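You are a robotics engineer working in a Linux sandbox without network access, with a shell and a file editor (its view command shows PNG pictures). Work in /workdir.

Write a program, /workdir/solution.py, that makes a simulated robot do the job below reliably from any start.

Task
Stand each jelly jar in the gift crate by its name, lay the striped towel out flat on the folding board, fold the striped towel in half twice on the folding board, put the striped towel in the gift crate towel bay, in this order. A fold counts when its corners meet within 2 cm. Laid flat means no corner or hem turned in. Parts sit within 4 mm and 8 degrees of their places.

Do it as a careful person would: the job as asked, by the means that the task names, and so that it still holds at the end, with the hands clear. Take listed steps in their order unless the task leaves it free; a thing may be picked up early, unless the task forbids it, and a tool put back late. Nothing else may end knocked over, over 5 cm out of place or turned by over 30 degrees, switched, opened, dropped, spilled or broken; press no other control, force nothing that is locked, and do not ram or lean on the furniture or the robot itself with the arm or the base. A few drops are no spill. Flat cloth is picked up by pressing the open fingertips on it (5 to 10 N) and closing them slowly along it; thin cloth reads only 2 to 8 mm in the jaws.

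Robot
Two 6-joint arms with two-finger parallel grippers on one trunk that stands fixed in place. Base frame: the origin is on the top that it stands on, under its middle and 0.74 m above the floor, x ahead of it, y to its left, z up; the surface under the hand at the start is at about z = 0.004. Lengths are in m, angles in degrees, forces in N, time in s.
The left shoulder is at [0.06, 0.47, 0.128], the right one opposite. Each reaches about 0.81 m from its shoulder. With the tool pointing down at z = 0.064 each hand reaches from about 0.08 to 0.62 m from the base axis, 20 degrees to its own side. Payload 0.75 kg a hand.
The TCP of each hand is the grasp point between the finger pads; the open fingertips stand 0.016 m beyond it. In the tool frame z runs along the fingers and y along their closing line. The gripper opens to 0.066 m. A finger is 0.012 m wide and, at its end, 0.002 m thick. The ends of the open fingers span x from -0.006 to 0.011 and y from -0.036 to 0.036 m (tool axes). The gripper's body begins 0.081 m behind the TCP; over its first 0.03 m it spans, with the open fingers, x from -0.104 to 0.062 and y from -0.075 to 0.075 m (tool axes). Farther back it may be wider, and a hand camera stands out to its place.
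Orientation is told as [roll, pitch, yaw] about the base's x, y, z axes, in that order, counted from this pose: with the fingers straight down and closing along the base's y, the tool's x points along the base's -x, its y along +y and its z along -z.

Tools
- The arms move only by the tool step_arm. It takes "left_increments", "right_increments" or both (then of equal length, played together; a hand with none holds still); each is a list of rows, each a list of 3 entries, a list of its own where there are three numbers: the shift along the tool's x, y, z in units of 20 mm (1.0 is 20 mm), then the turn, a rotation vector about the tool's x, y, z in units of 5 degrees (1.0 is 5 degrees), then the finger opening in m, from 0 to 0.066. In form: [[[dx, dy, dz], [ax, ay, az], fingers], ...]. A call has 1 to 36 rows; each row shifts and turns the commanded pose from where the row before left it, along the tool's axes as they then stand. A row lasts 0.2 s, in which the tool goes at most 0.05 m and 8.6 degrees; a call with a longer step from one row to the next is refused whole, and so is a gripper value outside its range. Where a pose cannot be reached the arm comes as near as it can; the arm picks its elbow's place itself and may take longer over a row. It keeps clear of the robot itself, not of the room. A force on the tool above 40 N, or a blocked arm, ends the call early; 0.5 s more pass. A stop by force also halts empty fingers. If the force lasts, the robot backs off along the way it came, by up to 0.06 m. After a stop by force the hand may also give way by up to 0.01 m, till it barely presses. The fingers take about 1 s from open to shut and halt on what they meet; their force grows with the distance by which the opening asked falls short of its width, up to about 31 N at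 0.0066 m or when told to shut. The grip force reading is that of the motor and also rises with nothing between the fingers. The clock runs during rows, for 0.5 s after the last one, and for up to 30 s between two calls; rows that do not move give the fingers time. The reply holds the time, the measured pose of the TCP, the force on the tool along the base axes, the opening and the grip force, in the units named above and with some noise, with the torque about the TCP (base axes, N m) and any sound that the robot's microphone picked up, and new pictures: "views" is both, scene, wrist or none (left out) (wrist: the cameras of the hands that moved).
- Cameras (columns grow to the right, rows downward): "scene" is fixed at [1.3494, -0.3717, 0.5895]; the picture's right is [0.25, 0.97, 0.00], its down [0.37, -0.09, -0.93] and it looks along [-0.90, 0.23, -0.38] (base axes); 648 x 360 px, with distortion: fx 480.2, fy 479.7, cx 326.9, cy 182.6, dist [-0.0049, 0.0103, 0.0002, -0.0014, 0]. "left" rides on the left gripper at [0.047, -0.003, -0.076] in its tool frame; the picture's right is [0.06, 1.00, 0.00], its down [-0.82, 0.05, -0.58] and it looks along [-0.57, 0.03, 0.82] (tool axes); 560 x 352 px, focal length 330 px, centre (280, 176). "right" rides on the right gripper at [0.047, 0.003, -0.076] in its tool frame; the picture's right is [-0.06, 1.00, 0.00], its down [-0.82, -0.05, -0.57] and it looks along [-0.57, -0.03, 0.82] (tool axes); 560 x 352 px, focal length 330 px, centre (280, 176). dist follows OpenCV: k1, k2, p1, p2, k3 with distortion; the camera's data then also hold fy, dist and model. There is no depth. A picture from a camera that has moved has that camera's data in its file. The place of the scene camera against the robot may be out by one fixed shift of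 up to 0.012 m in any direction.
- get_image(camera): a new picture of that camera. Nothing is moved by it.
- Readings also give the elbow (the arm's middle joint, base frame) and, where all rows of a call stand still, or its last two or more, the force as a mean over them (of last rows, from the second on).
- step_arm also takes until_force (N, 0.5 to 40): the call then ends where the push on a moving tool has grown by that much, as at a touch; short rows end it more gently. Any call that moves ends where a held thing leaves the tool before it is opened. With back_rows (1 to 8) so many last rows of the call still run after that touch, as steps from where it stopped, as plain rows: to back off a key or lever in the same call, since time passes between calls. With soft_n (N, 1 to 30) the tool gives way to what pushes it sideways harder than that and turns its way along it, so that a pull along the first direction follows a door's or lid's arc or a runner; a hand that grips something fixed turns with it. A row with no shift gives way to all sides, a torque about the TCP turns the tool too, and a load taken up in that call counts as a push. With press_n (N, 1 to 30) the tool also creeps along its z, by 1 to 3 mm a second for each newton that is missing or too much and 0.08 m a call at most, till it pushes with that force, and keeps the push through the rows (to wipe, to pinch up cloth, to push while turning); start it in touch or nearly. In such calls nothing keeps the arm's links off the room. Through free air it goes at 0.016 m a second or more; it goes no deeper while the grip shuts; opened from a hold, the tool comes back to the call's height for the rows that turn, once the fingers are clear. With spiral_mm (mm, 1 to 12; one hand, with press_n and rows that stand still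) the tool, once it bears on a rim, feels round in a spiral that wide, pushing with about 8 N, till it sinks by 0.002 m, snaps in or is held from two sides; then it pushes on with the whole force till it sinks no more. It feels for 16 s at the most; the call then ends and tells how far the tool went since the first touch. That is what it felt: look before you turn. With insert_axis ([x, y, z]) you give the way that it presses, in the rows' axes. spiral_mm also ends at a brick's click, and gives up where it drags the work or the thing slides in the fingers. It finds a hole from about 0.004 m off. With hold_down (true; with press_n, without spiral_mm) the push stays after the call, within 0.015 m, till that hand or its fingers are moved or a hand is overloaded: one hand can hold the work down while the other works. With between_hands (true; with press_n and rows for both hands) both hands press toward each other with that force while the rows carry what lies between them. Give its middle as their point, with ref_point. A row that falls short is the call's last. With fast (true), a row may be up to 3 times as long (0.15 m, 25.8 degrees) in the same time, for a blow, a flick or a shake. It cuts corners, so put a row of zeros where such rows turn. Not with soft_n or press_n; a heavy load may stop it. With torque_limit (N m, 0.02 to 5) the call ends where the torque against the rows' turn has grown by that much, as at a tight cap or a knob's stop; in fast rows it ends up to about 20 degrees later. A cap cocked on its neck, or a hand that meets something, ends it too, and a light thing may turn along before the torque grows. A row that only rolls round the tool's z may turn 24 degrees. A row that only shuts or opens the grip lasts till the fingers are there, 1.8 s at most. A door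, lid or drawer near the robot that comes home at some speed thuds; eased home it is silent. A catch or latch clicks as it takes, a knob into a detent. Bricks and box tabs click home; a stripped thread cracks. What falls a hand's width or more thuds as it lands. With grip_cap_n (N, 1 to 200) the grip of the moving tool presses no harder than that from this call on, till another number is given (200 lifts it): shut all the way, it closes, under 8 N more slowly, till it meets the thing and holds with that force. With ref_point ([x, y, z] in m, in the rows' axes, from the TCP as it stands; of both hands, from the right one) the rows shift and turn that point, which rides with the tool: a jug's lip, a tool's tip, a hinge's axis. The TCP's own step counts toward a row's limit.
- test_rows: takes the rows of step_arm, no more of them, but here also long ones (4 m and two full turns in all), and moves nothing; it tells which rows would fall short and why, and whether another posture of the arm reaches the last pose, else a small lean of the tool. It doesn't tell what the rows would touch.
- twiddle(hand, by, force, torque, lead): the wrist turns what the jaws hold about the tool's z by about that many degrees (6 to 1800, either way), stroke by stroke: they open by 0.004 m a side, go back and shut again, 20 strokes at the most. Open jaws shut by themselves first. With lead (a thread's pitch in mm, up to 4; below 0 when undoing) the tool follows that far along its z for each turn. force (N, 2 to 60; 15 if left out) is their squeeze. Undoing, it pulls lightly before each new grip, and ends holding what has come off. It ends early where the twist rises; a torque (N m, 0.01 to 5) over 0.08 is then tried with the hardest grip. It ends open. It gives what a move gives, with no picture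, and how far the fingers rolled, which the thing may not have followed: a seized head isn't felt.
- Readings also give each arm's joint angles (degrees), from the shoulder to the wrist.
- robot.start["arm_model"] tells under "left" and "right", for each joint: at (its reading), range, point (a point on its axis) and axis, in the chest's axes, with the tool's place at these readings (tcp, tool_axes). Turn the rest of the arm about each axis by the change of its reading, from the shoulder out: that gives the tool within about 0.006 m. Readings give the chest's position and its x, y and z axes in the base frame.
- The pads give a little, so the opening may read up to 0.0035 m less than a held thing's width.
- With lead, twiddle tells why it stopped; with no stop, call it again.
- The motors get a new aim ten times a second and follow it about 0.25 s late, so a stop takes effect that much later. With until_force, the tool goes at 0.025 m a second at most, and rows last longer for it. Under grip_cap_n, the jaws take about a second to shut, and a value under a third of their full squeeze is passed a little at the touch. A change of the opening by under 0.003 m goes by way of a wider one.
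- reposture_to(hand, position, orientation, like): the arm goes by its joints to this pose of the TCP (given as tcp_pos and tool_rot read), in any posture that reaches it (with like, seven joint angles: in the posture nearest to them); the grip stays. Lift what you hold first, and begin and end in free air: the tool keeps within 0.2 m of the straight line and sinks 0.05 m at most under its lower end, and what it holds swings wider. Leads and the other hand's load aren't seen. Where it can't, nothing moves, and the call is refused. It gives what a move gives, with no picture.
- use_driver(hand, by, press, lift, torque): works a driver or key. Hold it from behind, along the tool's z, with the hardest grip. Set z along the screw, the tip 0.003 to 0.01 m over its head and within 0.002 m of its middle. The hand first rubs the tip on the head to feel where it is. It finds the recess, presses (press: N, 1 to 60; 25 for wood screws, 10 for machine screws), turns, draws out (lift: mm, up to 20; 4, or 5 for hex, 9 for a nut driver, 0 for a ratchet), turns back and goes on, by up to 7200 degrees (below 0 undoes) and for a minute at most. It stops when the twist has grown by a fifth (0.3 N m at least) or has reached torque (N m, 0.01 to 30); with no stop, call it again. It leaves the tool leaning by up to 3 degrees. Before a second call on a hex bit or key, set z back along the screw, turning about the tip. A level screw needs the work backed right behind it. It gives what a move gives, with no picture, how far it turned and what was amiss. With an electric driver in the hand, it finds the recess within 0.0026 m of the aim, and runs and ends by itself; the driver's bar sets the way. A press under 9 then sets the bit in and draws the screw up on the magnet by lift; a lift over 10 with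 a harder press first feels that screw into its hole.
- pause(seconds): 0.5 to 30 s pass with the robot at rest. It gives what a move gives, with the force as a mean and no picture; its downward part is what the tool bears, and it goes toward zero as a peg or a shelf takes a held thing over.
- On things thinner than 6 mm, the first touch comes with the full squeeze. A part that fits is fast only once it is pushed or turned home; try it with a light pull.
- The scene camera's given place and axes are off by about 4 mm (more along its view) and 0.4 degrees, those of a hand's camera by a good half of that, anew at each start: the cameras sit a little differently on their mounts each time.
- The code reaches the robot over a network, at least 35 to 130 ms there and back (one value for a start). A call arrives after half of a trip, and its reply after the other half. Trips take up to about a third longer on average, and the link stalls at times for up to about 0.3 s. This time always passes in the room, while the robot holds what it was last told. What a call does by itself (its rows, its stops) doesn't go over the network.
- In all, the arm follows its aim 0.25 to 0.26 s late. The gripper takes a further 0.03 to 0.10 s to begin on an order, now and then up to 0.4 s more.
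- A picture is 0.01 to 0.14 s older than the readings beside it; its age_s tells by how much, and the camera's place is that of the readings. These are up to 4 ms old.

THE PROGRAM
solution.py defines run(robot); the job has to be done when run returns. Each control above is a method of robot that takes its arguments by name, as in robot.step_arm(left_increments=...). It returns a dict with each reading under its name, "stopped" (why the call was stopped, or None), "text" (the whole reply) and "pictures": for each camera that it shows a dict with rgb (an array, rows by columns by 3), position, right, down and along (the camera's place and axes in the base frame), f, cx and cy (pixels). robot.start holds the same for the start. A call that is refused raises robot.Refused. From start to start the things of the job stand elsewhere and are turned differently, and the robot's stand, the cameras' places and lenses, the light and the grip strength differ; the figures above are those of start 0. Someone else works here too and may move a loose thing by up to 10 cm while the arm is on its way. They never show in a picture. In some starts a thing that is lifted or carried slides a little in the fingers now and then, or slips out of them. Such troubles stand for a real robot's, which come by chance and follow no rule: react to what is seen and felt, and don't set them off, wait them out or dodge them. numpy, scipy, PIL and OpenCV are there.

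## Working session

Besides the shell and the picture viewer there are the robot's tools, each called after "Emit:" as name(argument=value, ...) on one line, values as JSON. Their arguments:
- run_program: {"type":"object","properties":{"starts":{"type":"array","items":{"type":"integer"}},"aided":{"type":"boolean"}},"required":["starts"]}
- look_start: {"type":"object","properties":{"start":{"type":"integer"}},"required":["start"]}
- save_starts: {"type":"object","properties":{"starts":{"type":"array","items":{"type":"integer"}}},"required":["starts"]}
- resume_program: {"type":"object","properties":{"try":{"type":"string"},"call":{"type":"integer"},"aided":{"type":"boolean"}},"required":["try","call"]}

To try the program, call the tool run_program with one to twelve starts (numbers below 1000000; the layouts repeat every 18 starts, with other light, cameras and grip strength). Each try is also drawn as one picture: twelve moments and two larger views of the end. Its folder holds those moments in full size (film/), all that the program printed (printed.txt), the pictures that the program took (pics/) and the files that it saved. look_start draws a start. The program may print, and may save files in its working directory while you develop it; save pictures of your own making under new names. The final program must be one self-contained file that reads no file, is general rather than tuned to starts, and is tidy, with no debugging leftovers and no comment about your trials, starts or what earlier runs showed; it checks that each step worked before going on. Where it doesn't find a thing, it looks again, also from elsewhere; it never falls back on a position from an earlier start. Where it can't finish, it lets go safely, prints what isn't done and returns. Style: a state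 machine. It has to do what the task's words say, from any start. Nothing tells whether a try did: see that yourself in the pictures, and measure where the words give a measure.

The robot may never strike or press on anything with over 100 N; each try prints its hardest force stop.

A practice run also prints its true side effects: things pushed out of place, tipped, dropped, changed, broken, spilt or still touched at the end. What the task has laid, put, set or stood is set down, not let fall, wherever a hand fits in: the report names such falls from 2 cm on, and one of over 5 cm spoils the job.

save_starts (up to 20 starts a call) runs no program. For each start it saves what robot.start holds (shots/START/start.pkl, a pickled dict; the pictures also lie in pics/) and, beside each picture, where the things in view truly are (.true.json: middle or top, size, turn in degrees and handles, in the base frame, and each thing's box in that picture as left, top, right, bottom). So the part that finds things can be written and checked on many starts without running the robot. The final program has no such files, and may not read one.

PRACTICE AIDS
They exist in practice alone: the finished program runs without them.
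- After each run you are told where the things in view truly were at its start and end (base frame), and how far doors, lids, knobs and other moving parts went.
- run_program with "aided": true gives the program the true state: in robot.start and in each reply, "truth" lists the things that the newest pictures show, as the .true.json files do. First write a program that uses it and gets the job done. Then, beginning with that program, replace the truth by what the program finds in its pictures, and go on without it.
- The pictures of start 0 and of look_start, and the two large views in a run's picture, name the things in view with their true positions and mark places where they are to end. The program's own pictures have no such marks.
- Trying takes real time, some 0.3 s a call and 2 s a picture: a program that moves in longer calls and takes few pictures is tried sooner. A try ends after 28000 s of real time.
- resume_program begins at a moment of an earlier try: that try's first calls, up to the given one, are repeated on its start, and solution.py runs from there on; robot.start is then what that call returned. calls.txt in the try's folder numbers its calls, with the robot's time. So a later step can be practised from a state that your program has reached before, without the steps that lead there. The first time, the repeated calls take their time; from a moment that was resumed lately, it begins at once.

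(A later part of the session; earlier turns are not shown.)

```bash
cd /workdir/dev; cat parts/30_board.py parts/33_crate.py parts/36_jars.py
```

```text
# ---------------------------------------------------------------- the board, and calibration on it

def find_board(view):
    """Rough place of the board: the brown rectangle with table around it. None if it is not seen."""
    grid = Grid((0.25, 0.0), (0.45, 0.8), 0.005)
    above = view.from_above(grid, BOARD_TOP)
    brown = is_board(above).astype(np.float32)
    patch = Grid((0, 0), 0.3, grid.cell).points()
    best = (0.45, None)
    for yaw in range(-45, 46, 3):
        beyond = (abs(Frame(np.zeros(2), yaw).local(patch)) - BOARD_HALF).max(axis=-1)
        inside, rim = beyond < 0, (beyond > 0) & (beyond < 0.03)
        score = cv2.filter2D(brown, -1, np.float32(inside / inside.sum() - 0.5 * rim / rim.sum()),
                             borderType=cv2.BORDER_CONSTANT)
        if score.max() > best[0]:
            best = (score.max(), Frame(grid.place(np.unravel_index(score.argmax(), score.shape)), yaw))
    return best[1]


def board_edge_points(view, board, search):
    """Where brown turns to yellow within `search` pixels of the board's edges.

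    Gives the sight of each such point, the edge that it belongs to and that edge's height: an edge
    that faces the camera shows its foot.
    """
    corners = board.corners(BOARD_HALF)
    steps = np.arange(-search - 5, search + 5.1, 0.5)
    pixels, edges, heights = [np.zeros((0, 2))], [], []
    for edge in range(4):
        start, end = corners[edge], corners[(edge + 1) % 4]
        along = unit(end - start)
        outward = np.array([along[1], -along[0]])
        beyond = (view.at[:2] - start) @ outward
        if view.arm and beyond > 0.55 * view.at[2]:
            continue        # seen this flatly, the edge may be hidden by what stands beside the board
        z = 0.0 if beyond > 0 else BOARD_TOP
        line = start + np.linspace(0.03, 0.97, 40)[:, None] * (end - start)
        here, ahead, outside = (view.project(at_height(line + 0.001 * d, z)) for d in (0, along, outward))
        across = unit(ahead - here)[:, ::-1] * [1, -1]
        across *= np.sign((across * (outside - here)).sum(axis=1))[:, None]
        tracks = here[:, None] + steps[:, None] * across[:, None]
        colours = np.mean([view.colours(tracks + k * unit(ahead - here)[:, None]) for k in (-1, 0, 1)], axis=0)
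        brown, yellow = (ndimage.minimum_filter1d(test(colours), 4, axis=1) for test in (is_board, is_table))
        greenness = colours[..., 1] / (colours[..., 0] + 1)
        for i, crossing in enumerate(brown[:, :-16] & yellow[:, 16:]):
            found = np.flatnonzero(crossing)
            if len(found) == 0 or np.ptp(found) > 16:
                continue
            first = int(np.median(found))
            ramp = greenness[i, first:first + 17]
            share = np.clip((ramp - ramp[:3].mean()) / max(ramp[-3:].mean() - ramp[:3].mean(), 1e-3), 0, 1)
            pixels.append([here[i] + (steps[first] + 0.5 * ((1 - share).sum() - 0.5)) * across[i]])
            edges.append(edge)
            heights.append(z)
    return view.sights(np.concatenate(pixels)), np.array(edges, int), np.array(heights)


def calibrate(rig, views, board):
    """Fit the arms' and cameras' errors and the board's place to the board's edges in the views.

    Returns the board and, for each view, the number of edge points that agree with the fit.
    """
    arm_spread = [1.5, 0.7, 0.7, 3.0, 2.0, 3.0] + [0.25] * 3 + [0.002] * 3
    spread = np.array(2 * arm_spread + [0.5] * 3 + [0.008] * 3 + [0.03, 0.03, 3.0])
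    part = {rig.left: slice(0, 12), rig.right: slice(12, 24), None: slice(24, 30)}

    def board_of(x):
        return Frame(board.centre + x[30:32], board.yaw + x[32])

    def misses(x, view, points):
        sights, edges, heights = points
        at, axes = rig.camera(view, x[part[view.arm]])
        corners = board_of(x).corners(BOARD_HALF)
        start, end = (np.column_stack([corners[k % 4], heights]) - at for k in (edges, edges + 1))
        normal = np.cross(start, end) @ axes
        return view.focal[0] * (normal * sights).sum(axis=1) / length(normal[:, :2])

    x = np.zeros(33)
    for search, tolerance in ((60, 6.0), (20, 2.0), (6, 1.0)):
        found = [board_edge_points(view, board_of(x), search if view.arm else min(search, 15)) for view in views]

        def residuals(scaled):
            pixels = np.concatenate([misses(scaled * spread, *pair) for pair in zip(views, found)]) / tolerance
            return np.concatenate([0.35 * np.sign(pixels) * np.sqrt(np.log1p(pixels ** 2)), scaled])

        x = least_squares(residuals, x / spread, max_nfev=12).x * spread
        for view in views:
            view.at, view.axes = rig.camera(view, x[part[view.arm]])
    for arm in rig.arms:
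        goal = arm.as_read(arm.goal)
        arm.errors = x[part[arm]]
        arm.goal = arm.offset_by(goal, arm.inverse(goal), arm.errors[:6])
    rig.scene_errors = x[part[None]]
    return board_of(x), [int((abs(misses(x, *pair)) < 2).sum()) for pair in zip(views, found)]
# ---------------------------------------------------------------- seeing the jars and the crate

JAR_HEIGHT, JAR_RADIUS, LID_RADIUS = 0.064, 0.022, 0.0205       # the lid's coloured disc
CRATE_HALF = np.array([0.13, 0.148])
CRATE_FLOOR, HOLE_PLATE, HOLE_RADIUS = 0.006, 0.037, 0.0235
HOLES = np.array([[x, 0.1145] for x in (-0.093, -0.031, 0.031, 0.093)])        # in the crate's frame
LABELS = HOLES - [0, 0.0415]
BAY = np.array([0.0, -0.048])
HUES = {"cherry": (355, 17), "peach": (36, 10), "grape": (290, 45), "mint": (110, 35)}      # middle and spread

Circle = namedtuple("Circle", "at radius support")


def around(raster, radius):
    """The mean of a raster over a disc round each cell."""
    kernel = disc(round(radius)).astype(np.float32)
    return cv2.filter2D(np.float32(raster), -1, kernel / kernel.sum())


def shifted(raster, cells):
    """The raster as read so many (rows, columns) farther on."""
    return cv2.warpAffine(np.float32(raster), np.array([[1, 0, -cells[1]], [0, 1, -cells[0]]], float), raster.shape[1::-1])


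def on_ring(raster, radius):
    """Twelve readings of a raster on a ring round each cell."""
    return np.array([shifted(raster, radius * toward(angle)) for angle in range(0, 360, 30)])


def tint(rgb, flavour):
    """How strongly each cell has this flavour's colour, from 0 to 1."""
    hue, saturation, brightness = hsv(rgb)
    middle, spread = HUES[flavour]
    return saturation * (abs(wrap(hue - middle)) < spread) * (brightness > 0.15)


def lid_score(above, flavour, cell):
    """Near 1 at the middle of a disc that is evenly of this flavour's colour and has white lettering on it."""
    plain = cv2.morphologyEx(above, cv2.MORPH_OPEN, disc(round(0.004 / cell)))
    inside, outside = on_ring(plain, 0.015 / cell), on_ring(plain, 0.026 / cell)
    own = np.median(inside, axis=0)
    uneven = np.sort(length(inside - own), axis=0)[-2]
    contrast = np.sort(length(outside - own), axis=0)[3]
    lettering = around((above - plain)[..., 2], 0.012 / cell) / np.maximum(255 - own[..., 2], 1)
    return (np.clip(tint(own, flavour) / 0.15 - 2.6, 0, 1) * np.minimum(lettering / 0.07, 1)
            * contrast / (contrast + 2 * uneven + 5))


def hole_score(above, cell):
    """Near 1 at the middle of a dark disc that has light wood all round it."""
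    brightness = around(above.mean(axis=-1), 0.002 / cell) + 1
    wood = np.sort(on_ring(brightness * is_wood(above), 0.028 / cell), axis=0)[3]
    inside = np.sort(on_ring(brightness, 0.018 / cell), axis=0)[-4:].mean(axis=0)
    return np.clip(1 - inside / (wood + 1), 0, 1) * (wood > 70)


def fit_circle(view, centre, radius, level):
    """The level circle near this one at which `level` of the colours rises most steeply outward."""
    ways = toward(np.arange(0, 360, 4)).T
    circle = np.array([*centre[:2], radius])
    for search in (0.006, 0.003, 0.0015):
        radii = circle[2] + np.arange(-search, search, 0.0001)
        pixels = view.project(at_height(circle[:2] + ways[:, None] * radii[:, None], centre[2]))
        slopes = ndimage.gaussian_filter1d(level(view.colours(pixels)), 3, axis=1, order=1, mode="nearest")
        edge = ways @ circle[:2] + radii[slopes.argmax(axis=1)]
        fit = least_squares(lambda x: np.append(ways @ x[:2] + x[2] - edge, x[2] - radius), circle, loss="cauchy",
                            f_scale=search / 8, x_scale=0.001)
        circle = fit.x
    pixel = length(view.at - centre) / view.focal[0]
    return Circle(np.array([*circle[:2], centre[2]]), circle[2], np.mean(abs(fit.fun) < 0.0003 + 0.5 * pixel))


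def find_lid(view, flavour, near, within):
    """This flavour's lid within some distance of a point, at that point's height. None if it is not seen."""
    grid = Grid(near, within + 0.03, 0.002)
    above = view.from_above(grid, near[2])
    score = lid_score(above, flavour, grid.cell)
    steep = unit(view.at - at_height(grid.points(), near[2]))[..., 2] > 0.55
    score *= steep & (length(grid.points() - near[:2]) < within)
    if score.max() < 0.4:
        return None
    centre = at_height(grid.place(np.unravel_index(score.argmax(), score.shape)), near[2])
    colours = above[length(grid.points() - centre[:2]) < 0.016]
    own = np.median(colours[colours[:, 2] <= np.median(colours[:, 2])], axis=0)
    lid = fit_circle(view, centre, LID_RADIUS, lambda rgb: np.log(40 + length(rgb - own)))
    return lid if lid.support > 0.45 and abs(lid.radius / LID_RADIUS - 1) < 0.2 else None


def find_hole(view, near):
    """The crate's hole within a centimetre or two of this place. None if it is not seen."""
    grid = Grid(near, 0.05, 0.001)
    score = hole_score(view.from_above(grid, HOLE_PLATE), grid.cell) * (length(grid.points() - near[:2]) < 0.02)
    centre = at_height(grid.place(np.unravel_index(score.argmax(), score.shape)), HOLE_PLATE)
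    hole = fit_circle(view, centre, HOLE_RADIUS, lambda rgb: np.log(20 + rgb.mean(axis=-1)))
    return hole if hole.support > 0.45 and abs(hole.radius / HOLE_RADIUS - 1) < 0.15 and score.max() > 0.1 else None


def find_crate(view, near, within):
    """The crate by its row of holes, empty or not, and their labels. Gives how well they fit, and its frame."""
    grid = Grid(near, within + 0.13, 0.0025)
    plate, lids = view.from_above(grid, HOLE_PLATE), view.from_above(grid, CRATE_FLOOR + JAR_HEIGHT)
    slots = np.max([hole_score(plate, grid.cell)] + [lid_score(lids, flavour, grid.cell) for flavour in HUES], axis=0)
    labels = around(np.any([tint(plate, flavour) > 0.35 for flavour in HUES if flavour != "peach"], axis=0), 3)
    best = (0.0, None)
    for yaw in range(0, 360, 2):
        offsets = Frame(np.zeros(2), yaw).place(np.array([HOLES, LABELS]) - HOLES.mean(axis=0)) / grid.cell
        holes = np.mean([np.sqrt(shifted(slots, offset)) for offset in offsets[0]], axis=0)
        total = holes * (1 + sum(shifted(labels, offset) for offset in offsets[1])) / 3
        if total.max() > best[0]:
            middle = grid.place(np.unravel_index(total.argmax(), total.shape))
            best = (total.max(), Frame(Frame(middle, yaw).place(-HOLES.mean(axis=0)), wrap(yaw)))
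    return best


def read_labels(view, crate):
    """The number of each flavour's hole, by the colours of the labels."""
    patch = Grid((0, 0), (0.005, 0.013), 0.001).points()
    colours = [view.colours(view.project(at_height(crate.place(label + patch), HOLE_PLATE))) for label in LABELS]
    fits = [[tint(colour, flavour).mean() for colour in colours] for flavour in HUES]
    return dict(zip(HUES, linear_sum_assignment(fits, maximize=True)[1]))
# ---------------------------------------------------------------- standing the jars in the crate

class Jars:
    """Takes each jar by its lid and stands it in the hole with its name."""

    GRIP_DEPTH = 0.020          # of the fingertips under the top of the lid
    CARRY_HEIGHT = 0.082        # of a jar's foot, clear of the other jars
    OPENING = 0.062
    # Outlines of the open fingers and of the gripper's body, from the fingertips in tool axes.
    FINGERS = np.array([[x, y, -0.01] for x in (-0.008, 0.012) for y in (-0.04, -0.03, 0.03, 0.04)])
    BODY = np.array([[x, y, z] for x in np.linspace(-0.104, 0.062, 9) for y in np.linspace(-0.075, 0.075, 7)
                     for z in (-0.097, -0.127)])

    def __init__(self, rig, board):
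        self.rig, self.board = rig, board
        self.crate, self.holes = None, {}       # the crate's frame; flavour -> number of its hole
        self.places = {}                        # flavour -> top of the lid, as last seen
        self.foot = None                        # of the held jar, from the fingertips in tool axes

    def clearance(self, arm, pose, flavour):
        """How much room the open hand has in this pose, at its tightest."""
        fingers, body = ((pose.at + points @ pose.axes.T)[:, :2] for points in (self.FINGERS, self.BODY))
        gaps = [length(fingers - at[:2]).min() - JAR_RADIUS for other, at in self.places.items() if other != flavour]
        gaps += [(abs(self.crate.local(fingers)) - CRATE_HALF).max(axis=1).min()]
        return min(*gaps, length(body).min() - 0.022, length(body - arm.shoulder[:2]).min() - 0.06)

    def grasps(self, flavour):
        """The (arm, pose) pairs that can take a jar, best first: upright, with the left hand, with room to spare."""
        at = self.places[flavour] - self.GRIP_DEPTH * UP
        choices = []
        for arm in self.rig.arms:
            for roll in range(-160, 161, 10):
                for lean in (0, 15, -15, 30, -30, 45):
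                    pose = Pose(at, tool_axes(arm.bearing(at) + roll, lean))
                    room = self.clearance(arm, pose, flavour)
                    if room > 0 and arm.reaches(pose) and arm.reaches(Pose(at + 0.085 * UP, pose.axes)):
                        direct = arm is self.rig.left and lean == 0
                        cost = abs(arm.roll(at, yaw_and_lean(pose.axes)[0]) - 45 * arm.side) / 400 + abs(lean) / 60
                        choices.append((cost - 100 * min(room, 0.012) - direct, arm, pose))
        return [choice[1:] for choice in sorted(choices, key=lambda choice: choice[0])]

    def see_lid(self, view, flavour, near, within):
        """The top of a lid, as far from the camera as its size tells. None if it is not seen."""
        lid = find_lid(view, flavour, near, within)
        return lid and view.at + (lid.at - view.at) * LID_RADIUS / lid.radius

    def pick(self, flavour, arm, pose):
        """Close in on the jar under the camera's eye, grip it and lift it. Tells whether it is in the hand."""
        rig, top = self.rig, self.places[flavour]
        for back in (0.075, 0.032):
            goal = Goal(top - self.GRIP_DEPTH * UP - back * pose.axes[:, 2], pose.axes, self.OPENING)
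            rig.travel(arm, goal[:2], self.OPENING) if back > 0.05 else rig.go(arm, goal, speed=0.1)
            rig.settle([arm], 0.002, 1 if back > 0.05 else 2)
            seen = self.see_lid(rig.look(arm), flavour, top, 0.04)
            dbg('LID', flavour, seen, TRUE(rig, flavour))
            if seen is None or length(seen - top) > (0.02 if back > 0.05 else 0.008):
                self.places.pop(flavour)
                return False
            top = self.places[flavour] = seen
        if length((arm.pose.at + back * pose.axes[:, 2] - top)[:2]) > 0.0025:
            rig.go(arm, Goal(top - self.GRIP_DEPTH * UP - back * pose.axes[:, 2]))
            rig.settle([arm], 0.002, 1)
        if not rig.go(arm, Goal(top - self.GRIP_DEPTH * UP), speed=0.04, until_force=14):
            rig.settle([arm], 0.002, 1)
            rig.go(arm, Goal(opening=SHUT), rest=2)
        self.foot = (top - JAR_HEIGHT * UP - arm.pose.at) @ arm.pose.axes
        self.stem = UP @ arm.pose.axes
        if self.holds(arm):
            self.carry(arm, at_height(top, self.CARRY_HEIGHT), speed=0.1)
        if not self.holds(arm):
            self.let_go(arm)
        self.places.pop(flavour)
        return self.holds(arm)

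    @staticmethod
    def holds(arm):
        return arm.opening == SHUT and abs(arm.width - 2 * JAR_RADIUS) < 0.006

    def holding(self, arm, foot, yaw=None):
        """The pose in which the held jar stands upright with its foot at this place."""
        axes = arm.goal.axes if yaw is None else turn(2, yaw - yaw_and_lean(arm.goal.axes)[0]) @ arm.goal.axes
        axes = spin(np.degrees(np.cross(axes @ self.stem, UP))) @ axes
        return Pose(foot - axes @ self.foot, axes)

    def carry(self, arm, foot, yaw=None, **options):
        return self.rig.go(arm, self.holding(arm, foot, yaw), **options)

    def foot_at(self, arm):
        return arm.pose.at + arm.pose.axes @ self.foot

    def look_at_held(self, arm, flavour):
        """Correct the held jar's place in the hand from a new picture. Returns the picture, or None without a jar."""
        view = self.rig.look(arm)
        stem = JAR_HEIGHT * arm.pose.axes @ self.stem
        top = self.see_lid(view, flavour, self.foot_at(arm) + stem, 0.02)
        dbg('HELD', flavour, top is not None and top - stem, self.foot_at(arm), TRUE(self.rig, flavour))
        if top is not None:
            self.foot = (top - stem - arm.pose.at) @ arm.pose.axes
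        return view if self.holds(arm) else None

    def let_go(self, arm):
        self.rig.go(arm, Goal(opening=self.OPENING - 0.004), rest=1)
        self.rig.go(arm, Goal(arm.goal.at - 0.035 * arm.goal.axes[:, 2]),
                    Goal(at_height(arm.goal.at - 0.035 * arm.goal.axes[:, 2], 0.125)), speed=0.12)

    def way_round(self, arm, end):
        """Places for the jar's foot on the way to `end`, in an arc that keeps away from the shoulder."""
        start, middle = self.foot_at(arm)[:2] - arm.shoulder[:2], arm.shoulder[:2]
        angle, reach = wrap(heading(end[:2] - middle) - heading(start)), length(end[:2] - middle)
        return [at_height(middle + (length(start) + share * (reach - length(start))) * toward(heading(start) + share * angle),
                          self.CARRY_HEIGHT) for share in (0.33, 0.67, 1.0)]

    def bring(self, arm, end, yaw):
        """Carry the held jar round to above a place, turning the hand to this yaw on the way."""
        first = arm.roll(arm.goal.at, yaw_and_lean(arm.goal.axes)[0])
        rolls = np.linspace(first, arm.roll(end, yaw), 4)[1:]
        self.rig.go(arm, *(self.holding(arm, foot, arm.bearing(foot) + roll)
                           for foot, roll in zip(self.way_round(arm, end), rolls)), speed=0.2)
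        return self.holds(arm)

    def set_aside(self, flavour, arm):
        """Stand the held jar on the board, where the left hand can take it upright."""
        at = at_height(self.board.place([-0.07, 0.16]), BOARD_TOP)
        if self.bring(arm, at, arm.bearing(at)):
            self.look_at_held(arm, flavour)
            self.carry(arm, at + 0.012 * UP, speed=0.1)
            self.rig.settle([arm], 0.002, 1)
            self.carry(arm, at - 0.003 * UP, speed=0.025, until_force=8)
            self.places[flavour] = at + JAR_HEIGHT * UP
        self.let_go(arm)

    def insert(self, flavour):
        """Stand the jar that the left hand holds in its hole. Tells whether it went down to the floor."""
        rig, arm = self.rig, self.rig.left
        place = HOLES[self.holes[flavour]]
        if not self.bring(arm, self.crate.place(place + [-0.004, -0.068]), self.crate.yaw):
            return False
        rig.settle([arm], 0.003, 1)
        view = self.look_at_held(arm, flavour)
        hole = view and find_hole(view, self.crate.place(place))
        dbg('HOLE', hole, self.crate.place(place))
        if not hole:
            return False
        self.carry(arm, at_height(hole.at, self.CARRY_HEIGHT), speed=0.15)
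        self.carry(arm, hole.at + 0.009 * UP, speed=0.1)
        rig.settle([arm], 0.0007, 3)
        self.look_at_held(arm, flavour)
        self.carry(arm, at_height(hole.at, CRATE_FLOOR - 0.002), speed=0.025, until_force=10)
        dbg('DOWN', self.foot_at(arm))
        if self.foot_at(arm)[2] > CRATE_FLOOR + 0.006:
            rig.go(arm, Goal(), least_rows=4, press_n=10, spiral_mm=5, insert_axis=(-UP @ arm.aim.axes).tolist())
        self.look_at_held(arm, flavour)
        return self.foot_at(arm)[2] < CRATE_FLOOR + 0.006
```

```bash
cd /workdir/dev; cat parts/40_outline.py parts/50_cloth.py
```

```text
# ---------------------------------------------------------------- seeing the towel

# A point of the outline that sticks out. `flaw` tells in degrees how far it is from a true corner of the
# towel, which is square and has one edge, the long one, along the stripes.
Tip = namedtuple("Tip", "at inward angle flaw long_edge")


def finger_mask(views):
    """The pixels that the open fingers cover: those that are dark in all these views of one hand."""
    dark = np.max([view.rgb.max(axis=2) for view in views], axis=0) < 95
    return cv2.dilate(cv2.morphologyEx(np.uint8(dark), cv2.MORPH_OPEN, disc(2)), disc(5)) > 0


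def biggest_part(mask, counted):
    """The connected part of a mask that has the most counted cells, without holes."""
    parts, count = ndimage.label(mask)
    if not count:
        return np.zeros(mask.shape, bool)
    return ndimage.binary_fill_holes(parts == 1 + np.bincount(parts[counted], minlength=2)[1:].argmax())


def stripes_in(rgb, where):
    """Heading of the stripes in a raster, and how well they agree on it (0 to 1)."""
    whiteness = ndimage.gaussian_filter(np.minimum((rgb[..., 0] + 4) / (rgb[..., 2] + 4), 1), 1.0)
    along_rows, along_columns = (slope[where] for slope in np.gradient(whiteness))
    slopes = (along_rows + 1j * along_columns) ** 2
    return np.degrees(np.angle(slopes.sum())) / 2 + 90, abs(slopes.sum()) / max(abs(slopes).sum(), 1e-9)


class Hanging:
    """The towel as the scene camera sees it hang from the hands, on the upright plane (y, z) through them."""

    def __init__(self, view, hands):
        middle = np.mean(hands, axis=0)
        grid = Grid((middle[1], middle[2] / 2 + 0.02), (0.2, middle[2] / 2), 0.002)
        points = np.insert(grid.points(), 0, middle[0], axis=-1)
        self.rgb = view.colours(view.project(points))
        red, green, blue = np.moveaxis(ndimage.gaussian_filter(self.rgb, (1, 1, 0)), -1, 0)
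        before_pole = abs(unit((points - view.at)[..., :2]) @ [view.at[1], -view.at[0]]) < 0.022
        blue = (blue > np.where(before_pole, 1.9, 1.15) * red + 6) & (blue > green)
        joined = cv2.morphologyEx(np.uint8(blue), cv2.MORPH_CLOSE, disc(7)) > 0
        self.mask = joined & biggest_part(cv2.dilate(np.uint8(joined), disc(13)), blue)
        y, z = grid.place(np.argwhere(self.mask)).T
        self.length = middle[2] - z.min(initial=middle[2]) + 0.012         # with the white hem
        self.sag = middle[2] - z[abs(y - middle[1]) < 0.015].max(initial=0.0)
        self.stripes = wrap(stripes_in(self.rgb, cv2.erode(np.uint8(self.mask), disc(5)) > 0)[0], 180)


class Outline:
    """The towel as seen from above, from one or more views. Where views overlap, the first counts."""

    def __init__(self, views, centre, half=0.35, z=BOARD_TOP + 0.002, cell=0.001):
        self.grid = Grid(centre, half, cell)
        self.rgb = np.zeros(self.grid.shape + (3,), np.float32)
        self.seen = np.zeros(self.grid.shape, bool)
        for view in views:
            pixels = view.project(at_height(self.grid.points(), z)).astype(np.float32)
            free = np.pad(np.ones(np.subtract(view.rgb.shape[:2], 4), np.uint8), 2)
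            if view.arm:
                free[view.arm.fingers] = 0
            new = (cv2.remap(free, pixels, None, cv2.INTER_NEAREST) > 0) & ~self.seen
            self.rgb[new] = view.colours(pixels)[new]
            self.seen |= new
        red, green, blue = np.moveaxis(self.rgb + 4, -1, 0)
        self.blue = self.seen & (blue > 1.25 * red) & (blue > 1.05 * green) & (blue > 35)
        self.blue = cv2.morphologyEx(np.uint8(self.blue), cv2.MORPH_OPEN, disc(1)) > 0
        from_blue = ndimage.distance_transform_edt(~self.blue) * cell
        table = (from_blue > 0.01) & (from_blue < 0.04) & is_table(self.rgb)
        palest_table = np.percentile((blue / red)[table], 98) if table.sum() > 50 else 0.0
        white = self.seen & (blue > max(0.76, palest_table + 0.05) * red) & (blue > 70)
        cloth = np.uint8(self.blue | (white & (from_blue < 0.01)))
        cloth = cv2.morphologyEx(cloth, cv2.MORPH_CLOSE, disc(round(0.003 / cell)))
        self.mask = biggest_part(cloth, self.blue)
        self.area = self.mask.sum() * cell ** 2
        self.points = self.grid.place(np.argwhere(self.mask))
        self.hidden = ndimage.distance_transform_edt(self.seen) * cell     # distance to what is not seen

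    def border(self):
        """The outline's points in order, and whether each is a true edge rather than the end of the view."""
        contours, _ = cv2.findContours(np.uint8(self.mask), cv2.RETR_EXTERNAL, cv2.CHAIN_APPROX_NONE)
        index = max(contours, key=len)[:, 0, ::-1]
        return self.grid.place(index), self.hidden[tuple(index.T)] > 0.004

    def stripes(self, point, radius):
        near = length(self.grid.points() - point) < radius
        return stripes_in(self.rgb, near & (cv2.erode(np.uint8(self.mask), disc(4)) > 0))

    def tips(self, radius=0.025):
        """The corners of the outline, best first."""
        if self.area < 0.001:
            return []
        points, true_edge = self.border()
        kernel = disc(round(radius / self.grid.cell)).astype(np.float32)
        cover = cv2.filter2D(np.float32(self.mask | ~self.seen), -1, kernel / kernel.sum())
        angles = 360 * self.grid.read(cover, points)
        sharpest = ndimage.minimum_filter1d(angles, round(1.6 * radius / self.grid.cell), mode="wrap")
        tips = []
        for i in sorted(np.flatnonzero((angles == sharpest) & (angles < 155) & true_edge), key=angles.__getitem__):
            if all(length(points[i] - tip.at) > 0.02 for tip in tips):
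                tips.append(self.tip(np.roll(points, -i, axis=0)))
        return sorted(tips, key=lambda tip: tip.flaw)

    def tip(self, points):
        """The tip at the first of the outline's points, from the straight lines of its two edges."""
        middles, ways, bends = [], [], []
        for side in (points[:60], points[:-61:-1]):
            away = np.maximum.accumulate(length(side - points[0]))
            edge = side[(away > 0.006) & (away < 0.036)] if away[-1] > 0.012 else side
            way, across = np.linalg.svd(edge - edge.mean(axis=0), full_matrices=False)[2]
            middles.append(edge.mean(axis=0))
            ways.append(way * np.sign(way @ (middles[-1] - points[0])))
            bends.append(np.std(edge @ across))
        angle = abs(wrap(heading(ways[0]) - heading(ways[1])))
        at = middles[0] + ways[0] * np.linalg.lstsq(np.transpose([ways[0], -ways[1]]), middles[1] - middles[0])[0][0]
        blunt = length(at - points[0])
        at = at if blunt < 0.006 else points[0]
        inward = unit(unit(middles[0] - at) + unit(middles[1] - at))
        stripes, clear = self.stripes(at + 0.02 * inward, 0.028)
        askew = [abs(wrap(heading(way) - stripes, 180)) for way in ways]
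        flaw = 0.7 * abs(angle - 90) + min(askew) + 60 * (1 - clear) + 5000 * sum(bends) + 1000 * min(blunt, 0.01)
        return Tip(at, inward, angle, flaw, ways[int(np.argmin(askew))])
# ---------------------------------------------------------------- handling cloth

TOWEL = np.array([0.254, 0.354])        # across and along the stripes
CLOTH_TOP = BOARD_TOP + 0.002

# A pinch: its place, the way its ridge runs into the cloth, and the shift of the hand while it closes.
Grip = namedtuple("Grip", "at inward shift opening", defaults=(np.zeros(2), 0.052))


def tip_grip(tip):
    """A pinch across a tip of any shape."""
    return Grip(tip.at + (0.038 if tip.flaw < 35 else 0.028) * tip.inward, tip.inward)


def corner_grip(tip, along):
    """A pinch that gathers the start of the corner's edge `along`, and leaves the rest of it where it lies."""
    across = unit(tip.inward - (tip.inward @ along) * along)
    return Grip(tip.at + 0.034 * along + 0.013 * across, across, 0.024 * along)


class Cloth:
    """Looking at the towel, pinching it, carrying it and letting it go."""

    PINCH_FORCE = 7
    MOST_LEAN = 22
    GATHERED = 0.06         # of an edge, by a corner grip

    def __init__(self, rig, board):
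        self.rig, self.board = rig, board
        self.facing = {}        # hand -> its yaw less the heading from its pinch into the cloth
        self.shifts = {}        # hand -> its shift while it closed, in tool axes

    def overview(self, target, arm=None, distance=0.46, yaws=(90, -90), least_lean=-35):
        """The towel's outline from high above a point, with the longer side of the view along y."""
        arm = arm or self.rig.right
        pose = arm.vantage(at_height(target, CLOTH_TOP), distance, arm.by_least_turn(yaws), least_lean)
        self.rig.travel(arm, pose, OPEN)
        return Outline([self.rig.look(arm)], target)

    def pinch_pose(self, arm, grip):
        """The pose for a pinch whose ridge runs into the cloth, or as nearly so as the arm reaches."""
        at = at_height(grip.at, BOARD_TOP)
        for askew in (0, 10, -10, 20, -20, 30, -30):
            yaw = min(heading(grip.inward) + askew + np.array([0, 180]), key=lambda yaw: abs(arm.roll(at, yaw)))
            poses = [arm.level(at + at_height(shift, 0), yaw, self.MOST_LEAN if abs(askew) > 10 else 14)
                     for shift in (np.zeros(2), grip.shift)]
            if all(poses):
                return Pose(at, min(poses, key=lambda pose: -pose.axes[2, 2]).axes)
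        return None

    def close_look(self, arm, tip, grip):
        """The same tip as the hand's camera sees it from close above. None if it is no longer there."""
        pose = self.pinch_pose(arm, grip)
        if pose is None:
            return None
        yaw, _ = yaw_and_lean(pose.axes)
        at = at_height((tip.at + grip.at) / 2 - 0.035 * toward(yaw), CLOTH_TOP) - 0.11 * pose.axes[:, 2]
        self.rig.travel(arm, arm.level(at, yaw, 40) or arm.upright(at, yaw), OPEN)
        outline = Outline([self.rig.look(arm)], tip.at, 0.1)
        same = [other for other in outline.tips() if length(other.at - tip.at) < 0.025 and other.inward @ tip.inward > 0.5]
        if same:
            return min(same, key=lambda other: length(other.at - tip.at))
        still_there = outline.area and length(outline.border()[0] - tip.at).min() < 0.015
        return tip if still_there else None

    def press(self, arms, force):
        """Press the open fingertips down, and tilt each hand little by little until both of them bear."""
        self.rig.move({arm: [Goal()] for arm in arms}, least_rows=5, press_n=force)
        ways = {}
        for _ in range(7):
            bearing = [arm for arm in arms if arm in ways or arm.force[2] > 6]
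            for arm in bearing:
                way = np.sign(arm.twist) if abs(arm.twist) > 0.12 else 0
                ways[arm] = way if ways.get(arm, way) == way else 0
            if len(bearing) == len(arms) and not any(ways.values()):
                return
            self.rig.move({arm: [Goal(None, arm.goal.axes @ turn(0, 0.7 * ways.get(arm, 0)))] for arm in arms},
                          rest=2, press_n=force)

    def pinch(self, grips):
        """Press the open fingertips on the cloth and close them along it. Tells whether all hands hold."""
        rig, arms = self.rig, list(grips)
        poses = {arm: self.pinch_pose(arm, grip) for arm, grip in grips.items()}
        if not all(poses.values()):
            return False
        yaws = {arm: yaw_and_lean(pose.axes)[0] for arm, pose in poses.items()}
        rig.move({arm: [Goal(*arm.upright(pose.at + 0.06 * UP, yaws[arm]), grips[arm].opening),
                        Goal(pose.at + 0.02 * UP, pose.axes)] for arm, pose in poses.items()})
        rig.settle(arms, 0.002, 2)
        rig.move({arm: [Goal(pose.at + 0.006 * UP)] for arm, pose in poses.items()}, speed=0.05)
        self.press(arms, self.PINCH_FORCE)
        dbg('PRESSED', *map(st, arms))
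        closing = {arm: [Goal(arm.goal.at + at_height(grips[arm].shift, 0), None, SHUT)] for arm in arms}
        if rig.move(closing, least_rows=8, rest=2, press_n=self.PINCH_FORCE):
            rig.move({arm: [Goal(opening=SHUT)] for arm in arms}, rest=3)
        for arm in arms:
            self.facing[arm] = yaws[arm] - heading(grips[arm].inward)
            self.shifts[arm] = at_height(grips[arm].shift, 0) @ poses[arm].axes
        rig.move({arm: [self.held(arm, arm.pose.at + 0.025 * UP, heading(grips[arm].inward))] for arm in arms}, speed=0.08)
        return all(map(self.holds, arms))

    @staticmethod
    def holds(arm):
        return arm.opening == SHUT and arm.width > 0.0006

    def held(self, arm, at, inward):
        """The pose in which a hand's pinch is at this place with its cloth leading off toward `inward`."""
        roll = np.clip(arm.roll(at, inward + self.facing[arm]), -160, 160)
        return (at[2] < 0.03 and arm.level(at, arm.bearing(at) + roll, 35)) or arm.upright(at, arm.bearing(at) + roll)

    def carry(self, ways, speed=0.2):
        """Take each hand's pinch along its (x, y, z, inward) points. Tells whether all hands still hold."""
        self.rig.move({arm: [self.held(arm, point[:3], point[3]) for point in way] for arm, way in ways.items()}, speed)
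        return all(map(self.holds, ways))

    def release(self, arms, press=None):
        """Open and lift off, undoing the pinches so that the outer fingers draw the gathered cloth out."""
        shifts = {arm: at_height(arm.goal.axes @ self.shifts.pop(arm, np.zeros(3)), 0) for arm in arms}
        options = {"press_n": press} if press else {}
        if press:
            self.rig.move({arm: [Goal()] for arm in arms}, least_rows=4, **options)
        self.rig.move({arm: [Goal(arm.goal.at - shifts[arm], None, 0.05)] for arm in arms}, least_rows=5, rest=2, **options)
        self.rig.move({arm: [arm.upright(arm.goal.at + 0.06 * UP, yaw_and_lean(arm.goal.axes)[0])] for arm in arms},
                      speed=0.12)

    def put_down(self, arms):
        """Lower whatever the hands still hold onto the board and let go."""
        for arm in arms:
            if self.holds(arm):
                at = at_height(arm.goal.at, 0.02)
                at[0] = np.clip(at[0], *(self.board.centre[0] + np.array([-0.1, 0.08])))
                self.rig.go(arm, arm.upright(at, yaw_and_lean(arm.goal.axes)[0]), speed=0.15)
        self.release(arms)

    def take(self, wanted):
        """Look closely at each hand's (tip, way to grip it) and pinch it. Returns the tips, or None."""
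        tips = {arm: self.close_look(arm, tip, grip(tip)) for arm, (tip, grip) in wanted.items()}
        if not all(tips.values()):
            return None
        if self.pinch({arm: wanted[arm][1](tip) for arm, tip in tips.items()}):
            return tips
        self.put_down(list(tips))
        return None
```

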